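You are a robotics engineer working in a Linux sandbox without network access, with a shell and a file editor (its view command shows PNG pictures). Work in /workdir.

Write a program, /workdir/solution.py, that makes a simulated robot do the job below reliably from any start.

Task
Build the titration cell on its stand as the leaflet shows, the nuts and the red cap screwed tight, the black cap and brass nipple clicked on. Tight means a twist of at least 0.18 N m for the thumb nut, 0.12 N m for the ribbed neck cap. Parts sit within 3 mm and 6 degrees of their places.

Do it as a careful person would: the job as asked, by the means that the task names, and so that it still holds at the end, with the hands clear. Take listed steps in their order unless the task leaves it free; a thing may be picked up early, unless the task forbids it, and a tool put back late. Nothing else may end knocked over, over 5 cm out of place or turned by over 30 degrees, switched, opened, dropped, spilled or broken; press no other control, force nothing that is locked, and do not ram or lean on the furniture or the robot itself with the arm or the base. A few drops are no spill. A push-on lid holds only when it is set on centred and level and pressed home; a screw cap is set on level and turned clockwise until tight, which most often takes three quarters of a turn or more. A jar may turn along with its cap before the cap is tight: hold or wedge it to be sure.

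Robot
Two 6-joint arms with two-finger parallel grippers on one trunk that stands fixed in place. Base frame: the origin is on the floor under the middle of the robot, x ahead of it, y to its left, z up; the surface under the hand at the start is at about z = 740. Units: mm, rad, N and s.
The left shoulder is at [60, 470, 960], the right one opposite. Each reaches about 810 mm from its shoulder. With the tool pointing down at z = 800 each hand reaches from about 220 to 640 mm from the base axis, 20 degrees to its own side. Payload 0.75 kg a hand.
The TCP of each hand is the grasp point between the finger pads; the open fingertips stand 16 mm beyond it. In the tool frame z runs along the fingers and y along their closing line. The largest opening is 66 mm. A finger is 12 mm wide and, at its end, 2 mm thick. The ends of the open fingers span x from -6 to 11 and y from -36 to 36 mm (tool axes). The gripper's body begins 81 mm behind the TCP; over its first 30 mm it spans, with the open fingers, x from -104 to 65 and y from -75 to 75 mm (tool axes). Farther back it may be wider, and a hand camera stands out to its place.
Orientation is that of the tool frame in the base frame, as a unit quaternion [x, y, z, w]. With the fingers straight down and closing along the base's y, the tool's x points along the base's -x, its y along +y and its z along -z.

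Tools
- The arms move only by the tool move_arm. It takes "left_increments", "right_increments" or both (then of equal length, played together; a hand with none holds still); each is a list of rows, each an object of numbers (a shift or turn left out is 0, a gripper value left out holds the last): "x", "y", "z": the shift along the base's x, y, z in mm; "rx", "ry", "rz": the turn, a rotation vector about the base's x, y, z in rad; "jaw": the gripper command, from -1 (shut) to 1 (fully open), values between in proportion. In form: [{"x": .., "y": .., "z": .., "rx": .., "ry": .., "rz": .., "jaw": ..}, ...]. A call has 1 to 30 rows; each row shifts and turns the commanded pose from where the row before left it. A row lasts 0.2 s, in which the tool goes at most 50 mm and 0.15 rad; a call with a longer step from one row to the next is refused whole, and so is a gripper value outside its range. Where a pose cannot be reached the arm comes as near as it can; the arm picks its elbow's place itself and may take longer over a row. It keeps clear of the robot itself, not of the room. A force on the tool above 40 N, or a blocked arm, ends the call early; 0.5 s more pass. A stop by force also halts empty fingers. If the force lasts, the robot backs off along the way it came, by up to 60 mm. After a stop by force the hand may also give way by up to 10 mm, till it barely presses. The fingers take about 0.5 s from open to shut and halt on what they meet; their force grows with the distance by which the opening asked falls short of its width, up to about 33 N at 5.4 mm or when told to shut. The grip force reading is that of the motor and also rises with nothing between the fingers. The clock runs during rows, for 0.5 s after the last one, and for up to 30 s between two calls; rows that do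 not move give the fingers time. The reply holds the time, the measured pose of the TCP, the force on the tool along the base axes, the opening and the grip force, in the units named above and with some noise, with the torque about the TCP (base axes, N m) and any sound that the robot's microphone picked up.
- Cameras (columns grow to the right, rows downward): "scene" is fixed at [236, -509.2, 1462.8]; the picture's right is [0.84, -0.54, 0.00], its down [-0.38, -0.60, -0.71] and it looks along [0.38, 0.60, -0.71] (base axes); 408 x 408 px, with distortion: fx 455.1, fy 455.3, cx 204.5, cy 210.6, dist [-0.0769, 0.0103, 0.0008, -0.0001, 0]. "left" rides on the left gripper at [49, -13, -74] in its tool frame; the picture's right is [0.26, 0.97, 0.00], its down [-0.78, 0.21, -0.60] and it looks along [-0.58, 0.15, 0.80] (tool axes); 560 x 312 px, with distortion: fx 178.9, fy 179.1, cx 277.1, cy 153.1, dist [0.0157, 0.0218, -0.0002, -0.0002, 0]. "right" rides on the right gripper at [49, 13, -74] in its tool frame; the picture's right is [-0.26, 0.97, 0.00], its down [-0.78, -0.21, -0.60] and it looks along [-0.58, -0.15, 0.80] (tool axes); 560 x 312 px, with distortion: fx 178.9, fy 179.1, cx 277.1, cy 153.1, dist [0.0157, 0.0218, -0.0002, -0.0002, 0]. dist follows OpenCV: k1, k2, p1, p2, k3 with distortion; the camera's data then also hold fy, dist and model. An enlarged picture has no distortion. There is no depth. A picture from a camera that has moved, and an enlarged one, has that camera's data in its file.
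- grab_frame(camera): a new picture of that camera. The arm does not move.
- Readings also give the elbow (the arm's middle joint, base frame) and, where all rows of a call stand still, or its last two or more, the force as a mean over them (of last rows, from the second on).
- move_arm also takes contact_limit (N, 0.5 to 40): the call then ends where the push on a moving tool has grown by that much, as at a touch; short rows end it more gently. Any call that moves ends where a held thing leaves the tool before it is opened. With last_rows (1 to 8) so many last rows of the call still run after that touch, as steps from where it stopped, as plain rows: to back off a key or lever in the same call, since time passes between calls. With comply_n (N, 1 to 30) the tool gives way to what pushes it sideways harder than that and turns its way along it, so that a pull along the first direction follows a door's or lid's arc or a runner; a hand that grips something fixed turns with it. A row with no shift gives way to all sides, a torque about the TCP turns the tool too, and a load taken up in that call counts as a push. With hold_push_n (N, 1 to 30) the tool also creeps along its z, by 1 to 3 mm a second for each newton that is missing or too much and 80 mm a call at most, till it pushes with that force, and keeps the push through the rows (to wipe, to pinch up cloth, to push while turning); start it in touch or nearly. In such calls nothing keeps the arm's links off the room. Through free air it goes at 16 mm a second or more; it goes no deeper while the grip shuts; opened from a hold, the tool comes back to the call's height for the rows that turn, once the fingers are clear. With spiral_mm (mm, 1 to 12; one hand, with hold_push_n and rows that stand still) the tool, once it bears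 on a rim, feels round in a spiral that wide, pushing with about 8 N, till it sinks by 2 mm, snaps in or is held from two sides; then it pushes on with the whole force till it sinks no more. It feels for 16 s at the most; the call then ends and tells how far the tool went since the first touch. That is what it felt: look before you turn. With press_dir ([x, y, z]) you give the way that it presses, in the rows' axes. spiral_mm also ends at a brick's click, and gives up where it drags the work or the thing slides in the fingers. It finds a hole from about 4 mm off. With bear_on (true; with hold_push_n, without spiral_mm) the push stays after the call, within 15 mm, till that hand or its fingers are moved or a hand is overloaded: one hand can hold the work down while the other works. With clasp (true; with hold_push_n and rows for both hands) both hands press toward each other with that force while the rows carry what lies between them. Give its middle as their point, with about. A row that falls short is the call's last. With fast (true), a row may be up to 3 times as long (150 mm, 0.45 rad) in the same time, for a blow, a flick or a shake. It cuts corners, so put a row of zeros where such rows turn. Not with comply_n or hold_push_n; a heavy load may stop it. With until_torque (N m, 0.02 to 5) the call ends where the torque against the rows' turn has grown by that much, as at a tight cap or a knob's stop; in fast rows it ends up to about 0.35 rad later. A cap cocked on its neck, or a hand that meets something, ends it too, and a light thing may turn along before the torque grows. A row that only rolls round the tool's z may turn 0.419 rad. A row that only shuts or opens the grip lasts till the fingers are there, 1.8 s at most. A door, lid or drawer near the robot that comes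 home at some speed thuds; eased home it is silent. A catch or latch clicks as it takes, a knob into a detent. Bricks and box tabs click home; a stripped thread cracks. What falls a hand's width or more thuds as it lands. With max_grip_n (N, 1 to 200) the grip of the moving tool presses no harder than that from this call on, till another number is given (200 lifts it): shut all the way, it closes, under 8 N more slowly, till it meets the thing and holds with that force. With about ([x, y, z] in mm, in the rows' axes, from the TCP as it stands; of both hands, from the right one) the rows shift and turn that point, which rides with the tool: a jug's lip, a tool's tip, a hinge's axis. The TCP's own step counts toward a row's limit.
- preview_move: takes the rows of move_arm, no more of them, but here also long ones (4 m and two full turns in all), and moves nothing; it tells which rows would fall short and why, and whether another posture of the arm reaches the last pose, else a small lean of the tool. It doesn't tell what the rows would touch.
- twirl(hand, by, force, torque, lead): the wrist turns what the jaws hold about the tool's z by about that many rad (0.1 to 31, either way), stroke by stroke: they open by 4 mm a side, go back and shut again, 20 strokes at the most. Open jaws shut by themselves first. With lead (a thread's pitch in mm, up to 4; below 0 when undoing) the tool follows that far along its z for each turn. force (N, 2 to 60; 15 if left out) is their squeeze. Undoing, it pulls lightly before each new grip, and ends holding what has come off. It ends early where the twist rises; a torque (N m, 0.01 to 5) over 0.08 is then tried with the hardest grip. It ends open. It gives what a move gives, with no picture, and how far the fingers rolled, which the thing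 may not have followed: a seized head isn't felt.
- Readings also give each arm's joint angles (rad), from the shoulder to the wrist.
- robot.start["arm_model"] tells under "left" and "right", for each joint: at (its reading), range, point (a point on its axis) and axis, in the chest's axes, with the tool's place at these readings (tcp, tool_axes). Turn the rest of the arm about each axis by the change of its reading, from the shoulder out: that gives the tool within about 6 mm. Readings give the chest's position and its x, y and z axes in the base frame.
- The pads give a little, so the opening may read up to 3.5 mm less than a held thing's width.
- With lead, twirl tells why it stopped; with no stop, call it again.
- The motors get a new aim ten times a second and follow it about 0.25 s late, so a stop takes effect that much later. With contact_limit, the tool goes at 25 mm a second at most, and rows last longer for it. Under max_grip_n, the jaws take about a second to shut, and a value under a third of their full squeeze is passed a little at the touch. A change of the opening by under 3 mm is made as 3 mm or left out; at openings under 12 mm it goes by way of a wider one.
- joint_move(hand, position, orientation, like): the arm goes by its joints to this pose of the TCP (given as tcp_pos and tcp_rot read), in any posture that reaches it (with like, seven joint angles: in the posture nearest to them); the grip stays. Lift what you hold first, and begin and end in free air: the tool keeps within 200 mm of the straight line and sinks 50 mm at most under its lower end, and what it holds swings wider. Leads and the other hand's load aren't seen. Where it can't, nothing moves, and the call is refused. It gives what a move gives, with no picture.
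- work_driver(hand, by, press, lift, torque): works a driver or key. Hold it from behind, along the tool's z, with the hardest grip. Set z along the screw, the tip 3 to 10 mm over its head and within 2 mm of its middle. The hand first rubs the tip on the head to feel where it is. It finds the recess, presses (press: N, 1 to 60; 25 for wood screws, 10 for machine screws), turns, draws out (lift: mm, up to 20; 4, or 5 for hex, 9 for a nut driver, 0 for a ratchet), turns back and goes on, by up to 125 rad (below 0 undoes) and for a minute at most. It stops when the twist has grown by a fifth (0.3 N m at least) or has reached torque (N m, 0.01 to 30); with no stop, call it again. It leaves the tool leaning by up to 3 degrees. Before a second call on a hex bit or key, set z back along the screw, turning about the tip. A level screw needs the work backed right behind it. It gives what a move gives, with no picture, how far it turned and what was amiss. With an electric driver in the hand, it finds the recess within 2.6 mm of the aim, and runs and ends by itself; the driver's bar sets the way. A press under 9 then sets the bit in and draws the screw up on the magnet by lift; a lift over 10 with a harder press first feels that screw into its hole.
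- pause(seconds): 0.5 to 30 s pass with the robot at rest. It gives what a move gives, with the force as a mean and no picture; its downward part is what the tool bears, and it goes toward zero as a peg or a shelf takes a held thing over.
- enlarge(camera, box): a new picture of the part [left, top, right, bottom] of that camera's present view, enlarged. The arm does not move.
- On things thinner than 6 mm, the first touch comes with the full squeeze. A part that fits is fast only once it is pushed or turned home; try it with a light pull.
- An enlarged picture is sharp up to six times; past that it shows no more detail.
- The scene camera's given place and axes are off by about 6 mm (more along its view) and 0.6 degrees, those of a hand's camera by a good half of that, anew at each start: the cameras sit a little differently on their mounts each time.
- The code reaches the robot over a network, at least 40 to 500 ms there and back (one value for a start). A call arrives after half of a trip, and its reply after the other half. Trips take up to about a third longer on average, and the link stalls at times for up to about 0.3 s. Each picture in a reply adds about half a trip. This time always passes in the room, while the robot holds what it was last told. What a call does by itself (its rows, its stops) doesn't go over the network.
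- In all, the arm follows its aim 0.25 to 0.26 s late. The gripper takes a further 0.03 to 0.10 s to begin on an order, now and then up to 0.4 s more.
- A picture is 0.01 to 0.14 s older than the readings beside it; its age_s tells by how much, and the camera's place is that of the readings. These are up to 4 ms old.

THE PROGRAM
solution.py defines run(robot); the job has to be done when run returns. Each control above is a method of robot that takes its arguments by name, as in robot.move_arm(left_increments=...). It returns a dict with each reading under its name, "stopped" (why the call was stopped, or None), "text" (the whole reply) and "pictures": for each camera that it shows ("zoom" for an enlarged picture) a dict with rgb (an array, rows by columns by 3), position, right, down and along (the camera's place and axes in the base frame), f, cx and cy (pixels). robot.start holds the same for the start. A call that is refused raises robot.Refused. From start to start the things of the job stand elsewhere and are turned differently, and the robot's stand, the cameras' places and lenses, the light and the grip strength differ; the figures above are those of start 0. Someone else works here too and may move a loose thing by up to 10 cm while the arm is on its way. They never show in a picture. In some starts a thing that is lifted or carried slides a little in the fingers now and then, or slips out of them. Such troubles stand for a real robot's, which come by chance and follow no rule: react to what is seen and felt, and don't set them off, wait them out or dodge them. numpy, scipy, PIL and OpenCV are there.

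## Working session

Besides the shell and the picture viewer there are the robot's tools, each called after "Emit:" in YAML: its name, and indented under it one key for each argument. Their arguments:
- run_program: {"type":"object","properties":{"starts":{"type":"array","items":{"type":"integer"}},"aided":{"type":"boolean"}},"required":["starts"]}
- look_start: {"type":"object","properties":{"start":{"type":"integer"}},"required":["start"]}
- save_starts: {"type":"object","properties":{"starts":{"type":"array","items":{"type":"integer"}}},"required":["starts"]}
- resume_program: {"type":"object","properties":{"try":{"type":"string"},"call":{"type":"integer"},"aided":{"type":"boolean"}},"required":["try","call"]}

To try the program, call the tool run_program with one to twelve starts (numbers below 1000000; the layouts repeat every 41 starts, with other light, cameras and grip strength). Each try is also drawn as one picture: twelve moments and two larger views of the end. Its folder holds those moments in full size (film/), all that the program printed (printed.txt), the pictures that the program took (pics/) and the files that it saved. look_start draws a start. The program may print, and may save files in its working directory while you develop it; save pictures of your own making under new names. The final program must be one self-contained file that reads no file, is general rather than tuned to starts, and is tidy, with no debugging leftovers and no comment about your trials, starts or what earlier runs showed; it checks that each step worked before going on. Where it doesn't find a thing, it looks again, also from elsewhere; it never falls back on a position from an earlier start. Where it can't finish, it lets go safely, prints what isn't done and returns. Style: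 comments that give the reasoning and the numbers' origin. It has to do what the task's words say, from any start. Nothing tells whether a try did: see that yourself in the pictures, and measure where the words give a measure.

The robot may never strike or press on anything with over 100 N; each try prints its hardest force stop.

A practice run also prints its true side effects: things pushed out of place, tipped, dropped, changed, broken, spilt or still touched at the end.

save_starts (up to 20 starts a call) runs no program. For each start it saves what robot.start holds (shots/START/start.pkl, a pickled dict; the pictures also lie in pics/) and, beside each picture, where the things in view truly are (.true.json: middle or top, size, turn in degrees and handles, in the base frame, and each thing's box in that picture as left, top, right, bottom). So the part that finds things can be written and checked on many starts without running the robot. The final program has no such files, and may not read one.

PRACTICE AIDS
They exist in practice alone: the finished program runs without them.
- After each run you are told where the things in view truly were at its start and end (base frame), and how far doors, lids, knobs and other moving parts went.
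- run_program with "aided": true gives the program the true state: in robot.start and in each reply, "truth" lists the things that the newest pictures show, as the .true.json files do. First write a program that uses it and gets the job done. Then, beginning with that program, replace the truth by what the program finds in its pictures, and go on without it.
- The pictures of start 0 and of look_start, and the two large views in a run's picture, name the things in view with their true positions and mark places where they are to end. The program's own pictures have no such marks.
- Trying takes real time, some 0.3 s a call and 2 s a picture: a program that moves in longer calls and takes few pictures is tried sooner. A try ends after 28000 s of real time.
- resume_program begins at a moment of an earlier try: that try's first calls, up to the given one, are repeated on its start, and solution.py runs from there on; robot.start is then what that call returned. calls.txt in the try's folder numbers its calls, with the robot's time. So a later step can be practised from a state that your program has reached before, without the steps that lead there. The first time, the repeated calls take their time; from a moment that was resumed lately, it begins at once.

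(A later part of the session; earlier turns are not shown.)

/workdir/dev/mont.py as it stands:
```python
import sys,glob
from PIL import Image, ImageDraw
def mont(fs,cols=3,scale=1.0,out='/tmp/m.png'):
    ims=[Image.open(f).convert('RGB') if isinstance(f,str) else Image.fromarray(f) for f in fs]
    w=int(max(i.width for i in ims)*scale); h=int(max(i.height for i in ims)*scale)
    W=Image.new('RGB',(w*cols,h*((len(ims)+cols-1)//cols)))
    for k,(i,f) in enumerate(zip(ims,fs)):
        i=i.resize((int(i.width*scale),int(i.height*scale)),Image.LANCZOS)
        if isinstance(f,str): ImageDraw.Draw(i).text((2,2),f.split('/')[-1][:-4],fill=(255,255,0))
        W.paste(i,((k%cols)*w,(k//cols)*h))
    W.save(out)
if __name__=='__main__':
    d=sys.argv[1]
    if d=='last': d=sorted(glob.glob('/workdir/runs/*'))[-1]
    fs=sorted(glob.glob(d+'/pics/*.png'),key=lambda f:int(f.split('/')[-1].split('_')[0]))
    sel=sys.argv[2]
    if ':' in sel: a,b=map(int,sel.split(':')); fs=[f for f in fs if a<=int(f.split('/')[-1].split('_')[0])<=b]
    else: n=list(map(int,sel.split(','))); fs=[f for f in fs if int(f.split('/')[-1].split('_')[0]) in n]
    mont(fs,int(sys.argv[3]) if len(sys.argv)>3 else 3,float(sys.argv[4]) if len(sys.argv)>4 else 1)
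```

```bash
cd /workdir; cat src/20_parts.py; cat src/40_arm.py
```

```text
def skin(solid, step):
    """Points about `step` apart on a solid's surface."""
    found = []
    if isinstance(solid, Lathe):
        for corner, side in zip(solid.profile, solid.sides):
            for r, z in np.linspace(corner, corner + side, 2 + int(norm(side) / step))[1:]:
                a = np.linspace(0, 2 * np.pi, 1 + int(2 * np.pi * r / step), endpoint=False)
                found.append(solid.at + np.c_[r * np.cos(a), r * np.sin(a), z + 0 * a])
        return np.vstack(found)
    for triangle in solid.corners[solid.mesh.simplices]:
        n = 1 + int(2 * norm(triangle - triangle[[1, 2, 0]]).max() / step)
        found.append(np.array([(i, j, n - i - j) for i in range(n + 1) for j in range(n + 1 - i)]) / n @ triangle)
    P = np.vstack(found)
    return np.vstack([solid.corners, P[np.unique((P // step).astype(int), axis=0, return_index=True)[1]]])


# ----------------------------------------------------------------------------
# The parts. Their sizes were measured by fitting outlines to enlarged pictures.
# A part's origin lies on its axis, in the face that bears it when it is fitted.
# ----------------------------------------------------------------------------

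TABLE = 740.0


class Grip:
    """Where the fingers take a thing.

    band: the heights between which they may hold it.  width: its thickness there.
    at: the upright line that they close on.  wall: or the radius of a wall round
    that line.
    """

    def __init__(self, band, width, at=(0, 0), wall=0.0):
        self.band, self.width, self.at, self.wall = band, width, at, wall

    def places(self, R):
        """For a hand turned so in the thing's axes, where it has the middle of its
        pads (x = 3.5) on the line and their lowest corner at the foot of the band.
        The tips go well past the line; short of it they squeeze a round thing out."""
        low, high = self.band
        middle, past, cos, sin = (low + min(high, low + 16)) / 2, 8, -R[2, 2], norm(R[:2, 2])
        if self.wall and abs(cos) < 0.6:
            return []      # the rest of the wall is in the inner finger's way
        if cos > 0.5:
            past = max((middle - low - 5 * sin) / cos, 4.5)
            middle = low + 5 * sin + past * cos
        return [[*self.at, middle] - R @ [3.5, y, 16 - past] for y in {self.wall, -self.wall}]


class Kind:
    """What is alike in all things of one sort.

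    colour: what catches the eye on it, if anything does.  patch: the middle and
    radius of that, if it is not the whole.  keyed: its turn about z matters.
    bold: how strong its edges are against those of most things.
    """

    def __init__(self, solids, grip=None, colour=None, patch=None, keyed=False, bold=1.0):
        self.solids, self.grip, self.colour, self.keyed, self.bold = solids, grip, colour, keyed, bold
        self.skin = np.vstack([skin(s, 3 + np.ptp(s.corners[:, 0]) / 30) for s in solids])
        self.foot, self.top = self.skin[:, 2].min(), self.skin[:, 2].max()
        self.radius = norm(self.skin[:, :2]).max()
        self.patch = np.array(patch or (0, 0, (self.foot + self.top) / 2, self.radius))

    def rests(self):
        """The turns in which it can lie on a level top: upright, on its side, upside
        down. On an end it stays only if it may lean by 11 degrees without toppling."""
        if self.keyed:
            return [np.eye(3)]
        outline = np.c_[norm(self.skin[:, :2]), self.skin[:, 2] - self.skin[:, 2].mean()].round(2)
        hull, faces = ConvexHull(np.vstack([outline, outline * [-1, 1]])), []
        for ends, (out, up, offset) in zip(hull.points[hull.simplices], hull.equations):
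            along = ends @ [up, -out]
            faces.append((min(-along.min(), along.max()) / -offset, np.arctan2(out, -up)))
        side = max(face for face in faces if 1 < face[1] < 2.1)[1]
        ends = [abs(angle) for margin, angle in faces if margin > 0.2 and abs(np.sin(angle)) < 0.01]
        return [ry(angle) for angle in sorted([side, *ends])]

    def leans(self):
        """First guesses for how it lies when it is propped up on something."""
        return [np.eye(3)] if self.keyed else [ry(angle * DEG) for angle in range(10, 180, 20)]


def tube(bore, outside, low, high, **options):
    return Lathe([(bore, low), (outside, low), (outside, high), (bore, high)], **options)


def rod(*outline, **options):
    """A solid through these (radius, height) corners, from the bottom up."""
    return Lathe([(0, outline[0][1]), *outline, (0, outline[-1][1])], **options)


def mark(radius, height, x, y):
    """A circle that shows on a face."""
    return Lathe([(0, height - 0.1), (radius, height), (0, height)], (x, y, 0), glass=True)


# Colours as View.tints measures them against the bench top.
BLACK, BLUE, BRASS = (0.05, -0.03, -0.42), (-0.39, 0.54, -0.3), (0.27, -0.72, -0.18)
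GREEN, ORANGE, RED = (-0.65, -0.45, -0.33), (0.63, -1.0, -0.12), (1.05, 0.0, -0.25)
PALE_BLUE, TAN, YELLOW = (-0.19, 0.28, -0.16), (0.18, -0.32, -0.11), (0.24, -1.22, -0.17)

PORTS = {"green": (-16.5, -16.5), "yellow": (16.5, 16.5), "blue": (-16.5, 16.5)}
NECK = (16.5, -16.5)
POSTS = ((-55, 0), (55, 0))

STAND = Kind([Block((-74.9, -64.8, 0), (74.9, 64.8, 40), rounding=3.8),
              Lathe([(26.53, 40), (33.8, 40), (33.8, 52), (28.45, 52), (26.53, 50)])]
             + [rod((3.95, 40), (3.95, 144.7), (2.8, 147), at=(*at, 0)) for at in POSTS],
             Grip((43, 52), 7.3, wall=30.15), BLACK, (0, 0, 47, 40), keyed=True)
TRAY = Kind([Block((-105.4, -52.4, 0), (110, 47.9, 10))], None, PALE_BLUE, (0, 0, 10, 70), keyed=True)
RACK = Kind([Block((-105, -20, 78), (105, 20, 89.7)), Block((-105, -35, 0), (105, 35, 7)),
             Block((-105, -20, 7), (-97, 20, 78)), Block((97, -20, 7), (105, 20, 78))],
            None, YELLOW, (75, 0, 102, 12), keyed=True)      # its patch is the indicator in it
LEAFLET = Kind([Block((0, -211, 0), (3, 211, 303))], keyed=True)

HEAD = Kind([Block((-37, -37, 0), (37, 37, 14)), Block((37, -17, 0), (71, 17, 14)),
             Block((-71, -17, 0), (-37, 17, 14)), tube(5.3, 7.5, 14, 28, at=(*NECK, 0), plain=(0,))]
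            + [mark(4.6, 14, *at) for at in POSTS]
            + [mark(r, 14, *at) for at in PORTS.values() for r in (8.63, 14.45)],
            Grip((16.5, 28), 15.5, at=NECK), YELLOW, (*PORTS["yellow"], 14, 18), keyed=True)
CUP = Kind([Lathe([(0, 0), (25, 0), (25, 16), (33, 28), (33, 74.6), (31, 74.6), (31, 29), (23, 17), (23, 3), (0, 3)],
                  glass=True, plain=(2, 3, 5, 6, 7, 8), lines=[(33, z) for z in (34.5, 46.5, 58.5)])],
           Grip((62, 74.6), 3.5, wall=32), bold=0.85)
GASKET = Kind([Lathe([(35.2, -6), (37.4, -6), (37.4, 3.9), (30.2, 3.9), (30.2, 0), (35.2, 0)])],
              Grip((-0.3, 3.9), 7.2, wall=33.8), ORANGE, (0, 0, 0, 45), bold=1.2)
SPACER = Kind([Lathe([(4.4, 0), (8.95, 0), (8.95, 79.3), (6.2, 79.3), (4.4, 77)])], Grip((52, 75), 17.8),
              patch=(0, 0, 40, 24))
STIR_BAR = Kind([rod((2.2, 0), (3.85, 1.3), (4.45, 4), (4.45, 21), (3.85, 23.7), (2.2, 25), plain=(3, 4))],
                Grip((8, 17), 8.9), patch=(0, 0, 12.5, 9))
NUT = Kind([Lathe([(4.32, 0), (7.8, 0), (7.8, 5), (13.7, 5), (13.7, 15.9), (4.32, 15.9)])],
           Grip((3.5, 15.7), 27.6), BLACK)
SEPTUM = Kind([rod((3.4, -9.15), (4.44, -8.2), (4.44, 0), (7.32, 0), (7.32, 5.7))],
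              Grip((0, 5.7), 14.6), TAN, bold=0.9)
RED_CAP = Kind([Lathe([(8.3, 0), (12.42, 0), (12.42, 19.75), (4.4, 19.75), (4.4, 16.3), (8.3, 16.3)])],
               Grip((6, 19.7), 24.8), RED)
SLEEVE = Kind([Lathe([(5.65, -12.1), (7.1, -12.1), (8.23, -11.07), (8.23, 0), (10.46, 0), (10.46, 8.85), (7.2, 8.85),
                      (5.65, 7.35)])], Grip((1.5, 8.8), 20.9))
GAS_INLET = Kind([rod((8.8, 0), (8.8, 19.8), (3.85, 19.8), (3.85, 26.7), (2.8, 27.9)),
                  rod((2.6, -74.1), (2.6, -25.6), (5.3, -22), (5.3, 0))], Grip((6, 19.7), 17.7), GREEN, (0, 0, 10, 11))
INDICATOR = Kind([rod((8.88, 0), (8.88, 23.75), (3.9, 23.75), (3.9, 30.7), (2.9, 31.9)),
                  rod((3.6, -72.1), (5.15, -70.7), (5.15, 0), glass=True)],
                 Grip((8, 23.7), 17.8), YELLOW, (0, 0, 12, 11))
GENERATOR = Kind([Lathe([(0, 0), (9.38, 0), (9.38, 26.9), (6.2, 26.9), (5, 25.7), (5, 14), (0, 14)],
                        lines=[(9.38, 13.1)]),
                  rod((3.3, -74.4), (5.19, -72.9), (5.19, 0), glass=True)],
                 Grip((10, 26.9), 18.8), BLUE, (0, 0, 13, 11))
NIPPLE = Kind([Lathe([(4.2, 0), (7.35, 0), (7.35, 12.9), (2.8, 12.9), (2.8, 21.5), (2.25, 24.8), (0, 24.8), (0, 9),
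                      (4.2, 9)], plain=(4,), lines=[(7.35, 9.05)])], Grip((3, 12.7), 15), BRASS)
BLACK_CAP = Kind([Lathe([(4.2, 0), (7.97, 0), (7.97, 14.9), (6, 17), (0, 17), (0, 9), (4.2, 9)],
                        lines=[(7.97, 8.6)])], Grip((3.5, 14.9), 15.9), BLACK)
BEAD_TUBE = Kind([rod((3.7, -11.3), (4.7, -10.6), (4.7, 0), (8.15, 0), (10.45, 3.8), (10.45, 33.9), (7.85, 37.8),
                      plain=(5, 6)), tube(5.42, 7.75, 37.8, 47.8, glass=True)],
                 Grip((14, 32), 21), patch=(0, 0, 18, 18))
STOPPER = Kind([rod((3.9, -9.5), (4.74, -8.8), (4.74, 0), (7.85, 0), (7.85, 10.6), (6.6, 11.75))],
               Grip((2, 10.6), 15.7), bold=0.96)

# The tray's pockets, 55 mm apart and 6 deep, and the rack's holes, 50 mm apart.
POCKETS = {"first sleeve": (SLEEVE, -82.5, -27.5), "second sleeve": (SLEEVE, -27.5, -27.5),
           "third sleeve": (SLEEVE, 27.5, -27.5), "septum": (SEPTUM, 82.5, -27.5),
           "first spacer": (SPACER, -82.5, 27.5), "second spacer": (SPACER, -27.5, 27.5),
           "stir bar": (STIR_BAR, 27.5, 27.5), "stopper": (STOPPER, 82.5, 27.5)}
HOLES = {"gas inlet": (GAS_INLET, -75), "generator": (GENERATOR, -25),
         "bead tube": (BEAD_TUBE, 25), "indicator": (INDICATOR, 75)}
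# In the order of the search: what has been found is not taken for something smaller.
LOOSE = {"head": HEAD, "gasket": GASKET, "red cap": RED_CAP, "first nut": NUT, "second nut": NUT,
         "black cap": BLACK_CAP, "nipple": NIPPLE, "cup": CUP}

# The gripper in the tool's axes, carved from pictures of it. A finger's y
# counts from its inner face.
FINGER = Hull([(x, y, z) for z, xs, ys in (
    (16, (-1.5, 8.5), (0, 2)), (0, (-8, 12.5), (0, 8.5)), (-30, (-21, 22), (2, 22)),
    (-48, (-28, 30), (4, 25.5)), (-70, (-21, 22), (5, 27))) for x in xs for y in ys])
PALM = [Hull([(i * x, j * y, z) for x, y in ((22, 75), (38, 30)) for i in (1, -1) for j in (1, -1)
              for z in (-70, -106)]),
        Block((-38, -32, -200), (38, 32, -106), drawn=False),
        Block((-104, -30, -150), (-38, 30, -92), drawn=False),
        Block((40, -24, -92), (63, 24, -68), drawn=False)]
FINGER_SKIN = np.vstack([(P := skin(FINGER, 2.5))[P[:, 2] > -5], (P := skin(FINGER, 6))[P[:, 2] <= -5]])
PALM_SKIN = np.vstack([skin(solid, 9) for solid in PALM])
LINK = rod((45, -45), (45, 345), drawn=False)


# ----------------------------------------------------------------------------
# The arms.
# ----------------------------------------------------------------------------

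# Link lengths and the upper arm's crook, as they follow from the joints'
# points in robot.start["arm_model"].
UPPER_ARM, FOREARM, HAND, CROOK = 305.85, 300.0, 199.8, 0.19597
OPENING = 66.0

# How far the real hand may be from the readings. The task's "2 to 6 degrees"
# are mostly fixed offsets of the joints, above all of the wrist's rolls; then come
# bending under the arm's weight (rad per N m) and the shoulder's place and lean.
ARM_SPREAD = [0.03, 0.03, 0.03, 0.045, 0.035, 0.045] + [0, 3e-4, 5e-4, 5e-3, 5e-3, 0] + [2, 2, 2, 0.004, 0.004, 0]
# What that model leaves over; it is new after about 100 mm of travel.
SLACK_SPREAD = [0.25] * 3 + [0.0015] * 3

# A joint stops short of its aim: it sags (rad per N m of weight), and its
# friction holds it back against the way it moves (rad, and rad per N m).
# These are first guesses; Arm.lag learns the rest from the readings.
SAG = np.array([0, -2.4, -1.3, -15, 0, 0]) / 1000
DRAG = np.array([2.6, 7.0, 7.5, 2.0, 3.0, 3.0]) / 1000
LOAD_DRAG = np.array([0, 1.2, 0, 0, 0, 0]) / 1000
# The joints' stiffness (N m per rad), from their lag while the hand presses.
STIFFNESS = np.array([180, 250, 550, 25, 40, 19])


class Arm:
    """Steers the real hand, not the command, and is the frame of that hand."""
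    parent = None
    rides_on = Frame.rides_on
    point = Frame.point

    def __init__(self, robot, belief, side):
        self.robot, self.side, self.sign = robot, side, 1 if side == "right" else -1
        model = robot.start["arm_model"][side]
        self.shoulder = np.add(model["point"][1], robot.start["chest position"])
        self.limits = np.delete(model["range"], 2, 0)      # the third joint is a dummy
        # Near a straight wrist its two rolls race each other, and the hand strays
        # from its readings by degrees. The wrist is therefore kept bent one way.
        self.limits[4, 0] = 0.31
        self.q = np.delete(model["at"], 2)
        self.gap, self.force = robot.start[side + "_finger_gap"], np.zeros(3)
        self.errors = np.zeros(len(ARM_SPREAD) + len(SLACK_SPREAD))
        belief.enlist(self, ARM_SPREAD + SLACK_SPREAD)
        self.way, self.lag = np.ones(6), np.zeros((2, 6))
        self.aim = self.command = self.other = None
        self.held = 0.0      # the opening with which it holds a thing
        self.shut = self.snapped = False

    # --- kinematics ---

    def chain(self, q):
        """The hand's pose, and each joint's axis and a point on it."""
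        swung = rz(self.sign * q[0])
        elbow = self.shoulder + swung @ ry(q[1] + CROOK)[:, 2] * UPPER_ARM
        fore = swung @ ry(q[1] + q[2])
        wrist = elbow + fore[:, 2] * FOREARM
        rolled = fore @ rz(self.sign * q[3])
        R = rolled @ ry(q[4]) @ rz(self.sign * q[5])
        axes = np.array([self.sign * EZ, swung[:, 1], swung[:, 1],
                         self.sign * fore[:, 2], rolled[:, 1], self.sign * R[:, 2]])
        pivots = np.array([self.shoulder, self.shoulder, elbow, wrist, wrist, wrist])
        return wrist + R[:, 2] * HAND, R, axes, pivots

    def rates(self, q):
        p, _, axes, pivots = self.chain(q)
        return np.vstack([np.cross(axes, p - pivots).T, axes.T])

    def weight(self, q):
        """Torque of the arm's weight at each joint (N m), from rough masses (kg)."""
        _, R, axes, pivots = self.chain(q)
        shoulder, elbow, wrist = pivots[1:4]
        places = np.array([(shoulder + elbow) / 2, (elbow + wrist) / 2, wrist, wrist + 80 * R[:, 2]])
        masses = np.array([1.2, 1.0, 0.4, 0.9]) * (np.arange(6)[:, None] <= [1, 2, 3, 5])
        moments = masses @ places - masses.sum(1)[:, None] * pivots
        return -9.81e-3 * (moments[:, 1] * axes[:, 0] - moments[:, 0] * axes[:, 1])

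    def bent(self, q):
        return q + self.errors[:6] + self.errors[6:12] * self.weight(q)

    def pose(self, q=None):
        """Where the real hand is at these readings."""
        p, R, _, _ = self.chain(self.bent(self.q if q is None else q))
        W, e = turn(self.errors[15:18]), self.errors
        return self.shoulder + W @ (p - self.shoulder) + e[12:15] + e[18:21], turn(e[21:]) @ W @ R

    def solve(self, p, R):
        """The readings at which the real hand has this pose; None if out of reach."""
        W, e = turn(self.errors[15:18]), self.errors
        R = W.T @ turn(-e[21:]) @ R
        wrist = (p - e[12:15] - e[18:21] - self.shoulder) @ W - R[:, 2] * HAND
        cos = (wrist @ wrist - UPPER_ARM ** 2 - FOREARM ** 2) / (2 * UPPER_ARM * FOREARM)
        # Nearly straight, the elbow answers a mm with a degree; folded up, the
        # hand comes too near the upper arm and the trunk.
        if not -0.75 < cos < 0.985:
            return None
        bend = np.arccos(cos)
        rise = (np.arctan2(norm(wrist[:2]), wrist[2])
                - np.arctan2(FOREARM * np.sin(bend), UPPER_ARM + FOREARM * cos))
        M = (rz(bearing(wrist)) @ ry(rise + bend)).T @ R
        q = np.array([self.sign * bearing(wrist), rise - CROOK, bend + CROOK,
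                      self.sign * bearing(M[:, 2]), lean(M), self.sign * np.arctan2(M[2, 1], -M[2, 0])])
        q = q - (self.bent(q) - q)
        return q if ((q > self.limits[:, 0] + 0.03) & (q < self.limits[:, 1] - 0.03)).all() else None

    def strain(self, q):
        """How awkward a posture is, counted like mm of clearance: a nearly straight elbow
        or wrist, a forearm rolled over, and most of all a joint with no way left to go."""
        if q is None:
            return np.inf
        bend, spare = q[2] - CROOK, np.minimum(q - self.limits[:, 0], self.limits[:, 1] - q).min()
        return (12 * max(0, 0.65 - bend) + 10 * max(0, 0.55 - q[4]) + 0.5 * abs(q[3])
                + 80 * max(0, 0.35 - bend, 0.13 - spare))

    def jacobian(self, about):
        J = np.zeros((6, len(self.belief.cov)))
        p = self.pose()[0]
        at_hand = twist_map(p, np.eye(3), about)
        joints = at_hand @ self.rates(self.bent(self.q))
        J[:, self.states] = np.hstack([joints, joints * self.weight(self.q),
                                       twist_map(self.shoulder, np.eye(3), about), at_hand])
        return J

    def absorb(self, change):
        self.errors += change

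    def bodies(self, q=None):
        """Its two fingers, its palm and its two links."""
        q = self.q if q is None else q
        (p, R), joints = self.pose(q), self.chain(self.bent(q))[3][1:4]
        return ([Body([FINGER], p + s * R[:, 1] * self.gap / 2, R * [1, s, 1]) for s in (1, -1)] + [Body(PALM, p, R)]
                + [Body([LINK], a, swing(EZ, unit(b - a))) for a, b in zip(joints, joints[1:])])

    def sharpened(self, q, p, R=None):
        """Joint readings come in whole mrad; a pose read with them is finer."""
        p0, R0, _, _ = self.chain(q)
        J = self.rates(q)
        A, b = [np.eye(6) / 4e-4, J[:3] / 0.08], [np.zeros(6), (p - p0) / 0.08]
        if R is not None:
            A, b = [np.eye(6) / 4e-3, J[:3] / 0.05, J[3:] / 2e-4], [b[0], (p - p0) / 0.05, rotvec(R @ R0.T) / 2e-4]
        return q + np.linalg.lstsq(np.vstack(A), np.concatenate(b), rcond=None)[0]

    def note(self, reply):
        q = self.sharpened(np.delete(reply[self.side + "_joint angles"], 2), reply[self.side + "_tcp_pos"])
        keep = np.exp(-norm(self.rates(q) @ (q - self.q) * [1, 1, 1, 200, 200, 200]) / 100)
        self.belief.fade(slice(self.states.stop - 6, self.states.stop), keep, SLACK_SPREAD)
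        self.errors[18:] *= keep
        self.q, self.gap = q, reply[self.side + "_finger_gap"]
        self.force = np.array(reply.get(self.side + "_mean force", reply[self.side + "_ft_force"]))

    # --- motion ---

    def call(self, name, **arguments):
        try:
            reply = getattr(self.robot, name)(**arguments)
        except self.robot.Refused as refusal:
            raise Hitch("the robot refused a move: %s" % refusal)
        self.note(reply)
        self.other.note(reply)
        self.snapped |= "snap" in reply["text"]
        return reply

    def lead(self, q, push=np.zeros(3)):
        """By how much the aim has to be ahead for the joints to come to q and push so.
        A goal beyond what the hand touches would not do for a push: the shoulder
        stays behind, the wrist goes on, and the push is askew."""
        weight = self.weight(q)
        return (SAG * weight + self.way * (DRAG + LOAD_DRAG * abs(weight))
                + (self.lag[0] * (1 - self.way) + self.lag[1] * (1 + self.way)) / 2
                + push @ self.rates(q)[:3] / 1000 / STIFFNESS)

    def relax(self):
        """Aims at where the hand would stay without friction, so that it neither
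        presses on what it holds nor creeps when it is shaken."""
        self.way = np.zeros(6)
        self.send(self.rows([self.q + self.lead(self.q)]))

    def anchor(self):
        """Rows only add to the command, which no reading gives. A joint move to where
        the hand is makes the command known; where that fails, the reading is near it.
        An elbow that has snapped through is bent back on the way."""
        self.aim = self.q + self.lead(self.q) + max(CROOK + 0.15 - self.q[2], 0) * np.array([0, -0.5, 1, 0, -0.5, 0])
        p, R, _, _ = self.chain(self.aim)
        try:
            failed = self.call("joint_move", hand=self.side, position=p.tolist(),
                               orientation=Rotation.from_matrix(R).as_quat().tolist(),
                               like=np.insert(self.aim, 2, 0).tolist())["stopped"]
        except Hitch:
            failed = True
        self.aim = self.q if failed else self.aim
        self.command = self.chain(self.aim)[:2]

    def rows(self, aims, most=0.13):
        """Rows through these joint aims, split to stay under 50 mm and `most` rad."""
        rows = []
        for aim in aims:
            steps = np.array([self.rates(q) @ (aim - self.aim) for q in (self.aim, (self.aim + aim) / 2, aim)])
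            count = 1 + int(max(norm(steps[:, :3]).max() / 42, norm(steps[:, 3:]).max() / most))
            for q in np.linspace(self.aim, aim, count + 1)[1:]:
                (p, R, _, _), (p0, R0) = self.chain(q), self.command
                # Rounded as the robot rounds them, or the command would drift.
                shift, spin = (p - p0).round(1), (rotvec(R @ R0.T) / DEG).round(2) * DEG
                self.command = p0 + shift, turn(spin) @ R0
                rows.append(dict(zip(("x", "y", "z", "rx", "ry", "rz"), np.r_[shift, spin].tolist())))
            self.aim = aim
        return rows

    def send(self, rows, **options):
        for first in range(0, len(rows), 30):
            reply = self.call("move_arm", **{self.side + "_increments": rows[first:first + 30]}, **options)
            reply["stopped"] = reply["stopped"] or "out of reach" in reply["text"]
            if reply["stopped"]:
                self.anchor()
                break
        if self.gap < min(0.5 * self.held, 2.5):
            self.held = 0.0
            raise Hitch("it slipped out of the %s hand" % self.side)
        return reply

    def follow(self, path, learn=0.6, jaw=None, push=np.zeros(3)):
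        """Through these readings, one to a row, with friction allowed for."""
        aims, last = [], self.q
        for q in path:
            self.way = np.where(abs(q - last) > 5e-4, np.sign(q - last), self.way)
            aims.append(q + self.lead(q, push))
            last = q
        rows = self.rows(aims)
        if jaw is not None and not self.held:
            rows[0]["jaw"], self.shut = float(2 * jaw / OPENING - 1), False
        if self.send(rows)["stopped"]:
            raise Hitch("the %s arm was stopped on its way" % self.side)
        # Each aim also has some chance error, so only a share of a miss is learnt.
        miss = learn * np.clip(path[-1] - self.q, -0.02, 0.02)
        self.lag = np.clip(self.lag + miss * (0.75 + np.outer([-0.25, 0.25], self.way)), -0.05, 0.05)

    def bear(self, q, force):
        """Pushes straight down from q."""
        return self.send(self.rows([q + self.lead(q, -force * EZ)]))

    def roll(self, to, step, **options):
        """Turns the last joint alone, `step` rad to a row; the others rest on their friction."""
        return self.send(self.rows([np.r_[self.aim[:5], self.sign * to]], step), **options)

    def joint_path(self, start, goal, step=30):
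        """Evenly in the joints, about `step` mm to a row."""
        change = goal - start
        span = max(norm(self.rates((start + goal) / 2)[:3] @ change), abs(change).max() * 250)
        return list(np.linspace(start, goal, 2 + int(span / step))[1:])

    def line(self, start, goal, step=10):
        """Straight from one pose to another; None if some of it is out of reach."""
        shift, spin = goal[0] - start[0], rotvec(goal[1] @ start[1].T)
        count = 1 + int(max(norm(shift), norm(spin) * 150) / step)
        path = [self.solve(start[0] + k * shift, turn(k * spin) @ start[1])
                for k in np.arange(1, count + 1) / count]
        return None if any(q is None for q in path) else path

    def eased(self, path):
        """The same path with its last step drawn out, so that nothing overshoots."""
        before = path[-2] if len(path) > 1 else self.q
        return path[:-1] + [before + k * (path[-1] - before) for k in (0.6, 0.9, 1)]

    def jaw(self, opening):
        self.held, self.shut = 0.0, not opening
        self.send([{"jaw": float(2 * opening / OPENING - 1)}, {}])

    def let_go(self):
        if self.shut:
            self.jaw(min(self.gap + 10, OPENING))
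```

```bash
cd /workdir; sed -n 225,243p runs/082_start256/calls.txt | cut -c1-260; ls runs/082_start256/pics | sed -n 1,400p | tr '\n' ' ' | cut -c1-3000; cat dev/pv.py; cat dev/drops.py; grep -l "LOST cup it slipped" runs/*/log.txt | wc -l; grep -E "LOST cup" runs/0[5-8]*/log.txt | cut -c1-120
```

```text
225 394.3 s enlarge
226 405.7 s move_arm
227 407.4 s move_arm
228 407.6 s enlarge
229 409.1 s move_arm
230 409.3 s enlarge
231 410.6 s move_arm
232 411.5 s move_arm
233 412.6 s move_arm
234 413.7 s move_arm
235 415.0 s move_arm
236 416.1 s move_arm
237 417.3 s move_arm
238 419.8 s move_arm
239 421.1 s move_arm
240 423.2 s move_arm
241 426.1 s move_arm
242 430.4 s move_arm
243 430.6 s enlarge
000_left.json 000_left.png 000_right.json 000_right.png 000_scene.json 000_scene.png 006_zoom.json 006_zoom.png 008_zoom.json 008_zoom.png 011_zoom.json 011_zoom.png 015_zoom.json 015_zoom.png 018_zoom.json 018_zoom.png 021_zoom.json 021_zoom.png 023_zoom.json 023_zoom.png 026_zoom.json 026_zoom.png 030_zoom.json 030_zoom.png 033_zoom.json 033_zoom.png 036_zoom.json 036_zoom.png 039_zoom.json 039_zoom.png 042_zoom.json 042_zoom.png 044_zoom.json 044_zoom.png 047_zoom.json 047_zoom.png 051_zoom.json 051_zoom.png 054_zoom.json 054_zoom.png 056_zoom.json 056_zoom.png 059_zoom.json 059_zoom.png 061_zoom.json 061_zoom.png 063_zoom.json 063_zoom.png 066_zoom.json 066_zoom.png 068_zoom.json 068_zoom.png 071_zoom.json 071_zoom.png 073_zoom.json 073_zoom.png 077_zoom.json 077_zoom.png 079_zoom.json 079_zoom.png 082_zoom.json 082_zoom.png 084_zoom.json 084_zoom.png 086_zoom.json 086_zoom.png 089_zoom.json 089_zoom.png 092_zoom.json 092_zoom.png 096_zoom.json 096_zoom.png 099_zoom.json 099_zoom.png 101_zoom.json 101_zoom.png 110_zoom.json 110_zoom.png 122_zoom.json 122_zoom.png 124_zoom.json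 124_zoom.png 126_zoom.json 126_zoom.png 143_zoom.json 143_zoom.png 145_zoom.json 145_zoom.png 147_zoom.json 147_zoom.png 159_zoom.json 159_zoom.png 160_zoom.json 160_zoom.png 183_zoom.json 183_zoom.png 184_zoom.json 184_zoom.png 188_zoom.json 188_zoom.png 190_zoom.json 190_zoom.png 203_zoom.json 203_zoom.png 204_zoom.json 204_zoom.png 232_zoom.json 232_zoom.png 233_zoom.json 233_zoom.png 239_zoom.json 239_zoom.png 241_zoom.json 241_zoom.png 255_zoom.json 255_zoom.png 257_zoom.json 257_zoom.png 260_zoom.json 260_zoom.png 262_zoom.json 262_zoom.png 265_zoom.json 265_zoom.png 267_zoom.json 267_zoom.png 281_zoom.json 281_zoom.png 284_zoom.json 284_zoom.png 286_zoom.json 286_zoom.png 288_zoom.json 288_zoom.png 291_zoom.json 291_zoom.png 293_zoom.json 293_zoom.png 304_zoom.json 304_zoom.png 306_zoom.json 306_zoom.png 308_zoom.json 308_zoom.png 310_zoom.json 310_zoom.png 314_zoom.json 314_zoom.png 316_zoom.json 316_zoom.png 329_zoom.json 329_zoom.png 332_zoom.json 332_zoom.png 334_zoom.json 334_zoom.png 336_zoom.json 336_zoom.png 339_zoom.json 339_zoom.png 341_zoom.json 341_zoom.png 355_zoom.json 355_zoom.png 357_zoom.json 357_zoom.png 359_zoom.json 359_zoom.png 361_zoom.json 361_zoom.png 364_zoom.json 364_zoom.png 366_zoom.json 366_zoom.png 368_zoom.json 368_zoom.png 371_zoom.json 371_zoom.png 374_zoom.json 374_zoom.png 378_zoom.json 378_zoom.png 381_zoom.json 381_zoom.png 383_zoom.json 383_zoom.png 385_zoom.json 385_zoom.png 388_zoom.json 388_zoom.png 392_zoom.json 392_zoom.png 395_zoom.json 395_zoom.png 397_zoom.json 397_zoom.png 399_zoom.json 399_zoom.png 402_zoom.json 402_zoom.png 406_zoom.json 406_zoom.png 409_zoom.json 409_zoom.png 411_zoom.json 411_zoom.png 413_zoom.json 413_zoom.png 415_zoom.json 415_zoom.png 417_zoom.json 417_zoom.png 419_zoom.json 419_zoom.png 421_zoom.json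 421_zoom.png 425_zoom.json 425_zoom.png 428_zoom.json 428_zoom.png 431_zoom.json 431_zoom.png
# montage of a dev run's enlarged pictures by call numbers
import sys; sys.path.insert(0,'/workdir/dev')
import kin,glob,cv2,numpy as np
from mont import mont
d='/workdir/runs/'+sys.argv[1]; ns=[c[0] for c in kin.load(d) if c[1]=='enlarge']
fs=sorted(glob.glob(d+'/pics/*_zoom.png'),key=lambda f:int(f.split('/')[-1].split('_')[0]))[-len(ns):]
sel=sys.argv[2]
want=(lambda n,r=[*map(int,sel.split(':'))] if ':' in sel else None: r[0]<=n<=r[1]) if ':' in sel else (lambda n: str(n) in sel.split(','))
ims=[]
for n,f in zip(ns,fs):
    if want(n):
        im=cv2.imread(f)[...,::-1].copy(); cv2.putText(im,str(n),(4,30),0,1.1,(255,255,0),2); ims.append(im)
mont(ims,int(sys.argv[3]),float(sys.argv[4]))
from go import *
import random
_send=Arm.send
def send(a,rows,**k):
    if getattr(a,'inject',False) and a.held and len(rows)>=7:
        a.inject=False; i=random.randrange(1,min(len(rows),30)-4)
        rows[i]['jaw']=float(2*(a.gap+10)/66-1); rows[i+3]['jaw']=-1.
        open('log.txt','a').write('%d INJECT row %d of %d\n'%(a.robot.n,i,len(rows)))
    return _send(a,rows,**k)
Arm.send=send
def arm_drops(names):
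    names=list(names); _l=Hands.line_up
    def line_up(s,arm,thing,seat):
        if thing.name in names: names.remove(thing.name); arm.inject=True
        return _l(s,arm,thing,seat)
    Hands.line_up=line_up
3
runs/052_start48/log.txt:173 LOST cup it is not where it was
runs/069_start125/log.txt:653 LOST cup it does not go into its place
runs/069_start136/log.txt:425 LOST cup it does not go into its place
runs/070_start124/log.txt:314 LOST cup it has slid in the fingers
runs/070_start137/log.txt:325 LOST cup it slipped out of the right hand
runs/070_start137/log.txt:425 LOST cup it is not where it was
runs/071_start166/log.txt:218 LOST cup it slipped out of the left hand
runs/072_start182/log.txt:172 LOST cup it is not where it was
runs/076_start26/log.txt:177 LOST cup it is not where it was
runs/079_start220/log.txt:166 LOST cup it is not where it was
runs/080_start227/log.txt:174 LOST cup it is not where it was
runs/080_start231/log.txt:179 LOST cup it is not where it was
runs/082_start253/log.txt:177 LOST cup it is not where it was
runs/082_start256/log.txt:216 LOST cup it slipped out of the left hand
runs/082_start256/log.txt:240 LOST cup the fingers missed it
runs/082_start256/log.txt:261 LOST cup the fingers missed it
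runs/082_start256/log.txt:285 LOST cup the fingers missed it
runs/082_start256/log.txt:309 LOST cup the fingers missed it
runs/082_start256/log.txt:359 LOST cup it is not where it was
```

```bash
cd /workdir; python3 dev/pv.py 082_start256 221:312 5 0.5; grep -E "grasped cup|sink|plan cup|LOST cup|find cup" runs/070_start137/log.txt runs/071_start166/log.txt | awk -F: '{print}' | grep -B3 -A3 "grasped cup" | cut -c1-150 | head -70
```

```text
runs/070_start137/log.txt:183    sink 12.0 [ 0.5 -1.7  3.3] [-5.7  3.3  0.2]
runs/070_start137/log.txt:184    sink 7.0 [0.3 0.2 0.7] [ 1.1 -0.7  2. ]
runs/070_start137/log.txt:185    sink 3.0 [1.8 0.3 1.1] [-3.3  2.8  1.6]
runs/070_start137/log.txt:188 grasped cup 3.20 3.50 [-0.8  0.1 -0.3] [-6.5  3.8  0.6]
runs/070_start137/log.txt:189 plan cup (11, 'left', 35)
runs/070_start137/log.txt:195    sink 10.0 [-0.2  1.5 -1. ] [-3.6  3.5 -1. ]
runs/070_start137/log.txt:196    sink 6.5 [-0.1  1.2 -0.4] [-3.1  3.8 -0.4]
--
runs/070_start137/log.txt:279    sink 10.0 [-0.4 -0.5 -1.8] [ 0.2 -0.7  1.1]
runs/070_start137/log.txt:280    sink 6.0 [-0.1 -0.9 -1.1] [-1.  -4.9  1.9]
runs/070_start137/log.txt:281    sink 3.0 [ 0.8 -0.2  2.2] [0.8 1.5 2.9]
runs/070_start137/log.txt:285 grasped cup 5.60 3.50 [0.1 0.6 0.2] [-2.2 -1.6  5. ]
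runs/070_start137/log.txt:295 plan cup (12, 'right', 34) (6, 'right', 35)
runs/070_start137/log.txt:300    sink 10.0 [-0.  -1.  -0.7] [1.1 1.2 1. ]
runs/070_start137/log.txt:301    sink 6.5 [-1.  -0.4  0.3] [-2.8 -2.1  0.6]
--
runs/070_start137/log.txt:316    sink 12.0 [ 0.5  0.  -0.1] [0.4 0.  2.3]
runs/070_start137/log.txt:317    sink 7.0 [ 1.4 -0.6  0. ] [0.7 0.1 2.3]
runs/070_start137/log.txt:318    sink 3.0 [-0.3 -0.6 -0.6] [-0.1 -0.2  1.7]
runs/070_start137/log.txt:321 grasped cup 3.20 3.50 [0.7 0.9 0.2] [-3.  -0.4  5.3]
runs/070_start137/log.txt:322 plan cup (12, 'right', 35)
runs/070_start137/log.txt:325 LOST cup it slipped out of the right hand
runs/070_start137/log.txt:329 find cup 0.00 None
--
runs/070_start137/log.txt:343    sink 12.0 [-0.8 -0.9 -0.4] [-0.8 -2.   1.1]
runs/070_start137/log.txt:344    sink 7.0 [0.2 0.7 0.5] [ 1.  -0.5  2.1]
runs/070_start137/log.txt:345    sink 3.0 [0.  1.  0.7] [ 0.9 -1.1  2.6]
runs/070_start137/log.txt:348 grasped cup 3.20 3.50 [ 1.4  0.5 -0.3] [-2.6 -0.7  1.4]
runs/070_start137/log.txt:349 plan cup (12, 'right', 35)
runs/070_start137/log.txt:356    sink 10.0 [-1.8 -0.5 -2.2] [-4.7 -8.  -1.4]
runs/070_start137/log.txt:357    sink 6.5 [ 0.1 -0.7 -1.2] [-4.2 -6.9 -0.6]
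--
runs/070_start137/log.txt:393    sink 12.0 [ 0.2 -0.5 -1.2] [-0.5  0.8  1.8]
runs/070_start137/log.txt:394    sink 7.0 [ 0.2 -0.7 -0.5] [0.3 1.  1.6]
runs/070_start137/log.txt:395    sink 3.0 [-0.2  1.   3.1] [0.2 2.7 6.1]
runs/070_start137/log.txt:400 grasped cup 3.60 3.50 [0.4 1.2 5.1] [-0.8  1.9 10.6]
runs/070_start137/log.txt:411 plan cup (12, 'right', 4) (6, 'right', 35)
runs/070_start137/log.txt:415    sink 10.0 [-0.5 -1.2 -0.8] [1.6 0.  1. ]
runs/070_start137/log.txt:416    sink 6.5 [-1.  -1.3 -2.3] [-0.9 -0.5 -0.5]
--
runs/070_start137/log.txt:441    sink 12.0 [-0.  -0.9 -0.5] [0.4 0.6 2. ]
runs/070_start137/log.txt:442    sink 7.0 [-0.7 -0.3 -0.4] [-1.8 -3.5  1.8]
runs/070_start137/log.txt:443    sink 3.0 [-0.3  1.2  0.9] [0.5 0.8 2.2]
runs/070_start137/log.txt:446 grasped cup 3.20 3.50 [ 0.  -0.1  0.5] [-1.6 -2.4  2.1]
runs/070_start137/log.txt:447 plan cup (12, 'right', 35)
runs/070_start137/log.txt:455    sink 10.0 [-1.1 -0.1 -0.2] [-4.5 -7.7 -1.1]
runs/070_start137/log.txt:456    sink 6.5 [-0.1 -0.3  0.8] [-3.8 -6.4 -0.9]
--
runs/070_start137/log.txt:551    sink 12.0 [ 1.5 -1.   0.3] [1.  2.3 1.6]
runs/070_start137/log.txt:552    sink 7.0 [ 0.3 -0.5  0.7] [0.4 0.7 2.5]
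runs/070_start137/log.txt:553    sink 3.0 [0.3 0.7 4.4] [0.2 1.2 3.4]
runs/070_start137/log.txt:558 grasped cup 3.20 3.50 [-1.1  2.9  5.8] [-0.5  3.2 11.9]
runs/070_start137/log.txt:568 plan cup (12, 'right', 47) (6, 'right', 35)
runs/070_start137/log.txt:573    sink 10.0 [0.8 0.9 1.9] [ 5.6  2.4 -3.7]
runs/070_start137/log.txt:574    sink 6.5 [-0.7 -0.8 -1. ] [1.2 1.2 0.8]
--
runs/070_start137/log.txt:587    sink 12.0 [-0.4 -0.5 -0.6] [-0.2  0.4  2.1]
runs/070_start137/log.txt:588    sink 7.0 [ 0.  -0.7 -0.1] [-0.7  0.4  1.7]
runs/070_start137/log.txt:589    sink 3.0 [-0.2 -0.  -0.1] [-0.8  0.5  2.2]
runs/070_start137/log.txt:592 grasped cup 3.20 3.50 [ 0.4  0.9 -0.4] [0.3 2.2 4.7]
runs/070_start137/log.txt:593 plan cup (12, 'right', 35)
runs/070_start137/log.txt:600    sink 10.0 [-0.6 -0.9 -1.6] [-4.4 -8.4 -1.6]
runs/070_start137/log.txt:601    sink 6.5 [0.4 1.3 1.8] [-0.4 -1.2  0.6]
--
runs/071_start166/log.txt:209    sink 12.0 [ 0.   1.  -2.4] [-0.6  1.3  0.8]
runs/071_start166/log.txt:210    sink 7.0 [ 0.2 -0.7  1.3] [ 2.8 -0.9  2. ]
runs/071_start166/log.txt:211    sink 3.0 [-1.3 -1.  -1.2] [-2.4  0.9  0.4]
runs/071_start166/log.txt:215 grasped cup 3.10 3.50 [ 1.1  1.3 -1.5] [-1.4 -0.   4. ]
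runs/071_start166/log.txt:216 plan cup (12, 'left', 10)
runs/071_start166/log.txt:218 LOST cup it slipped out of the left hand
```

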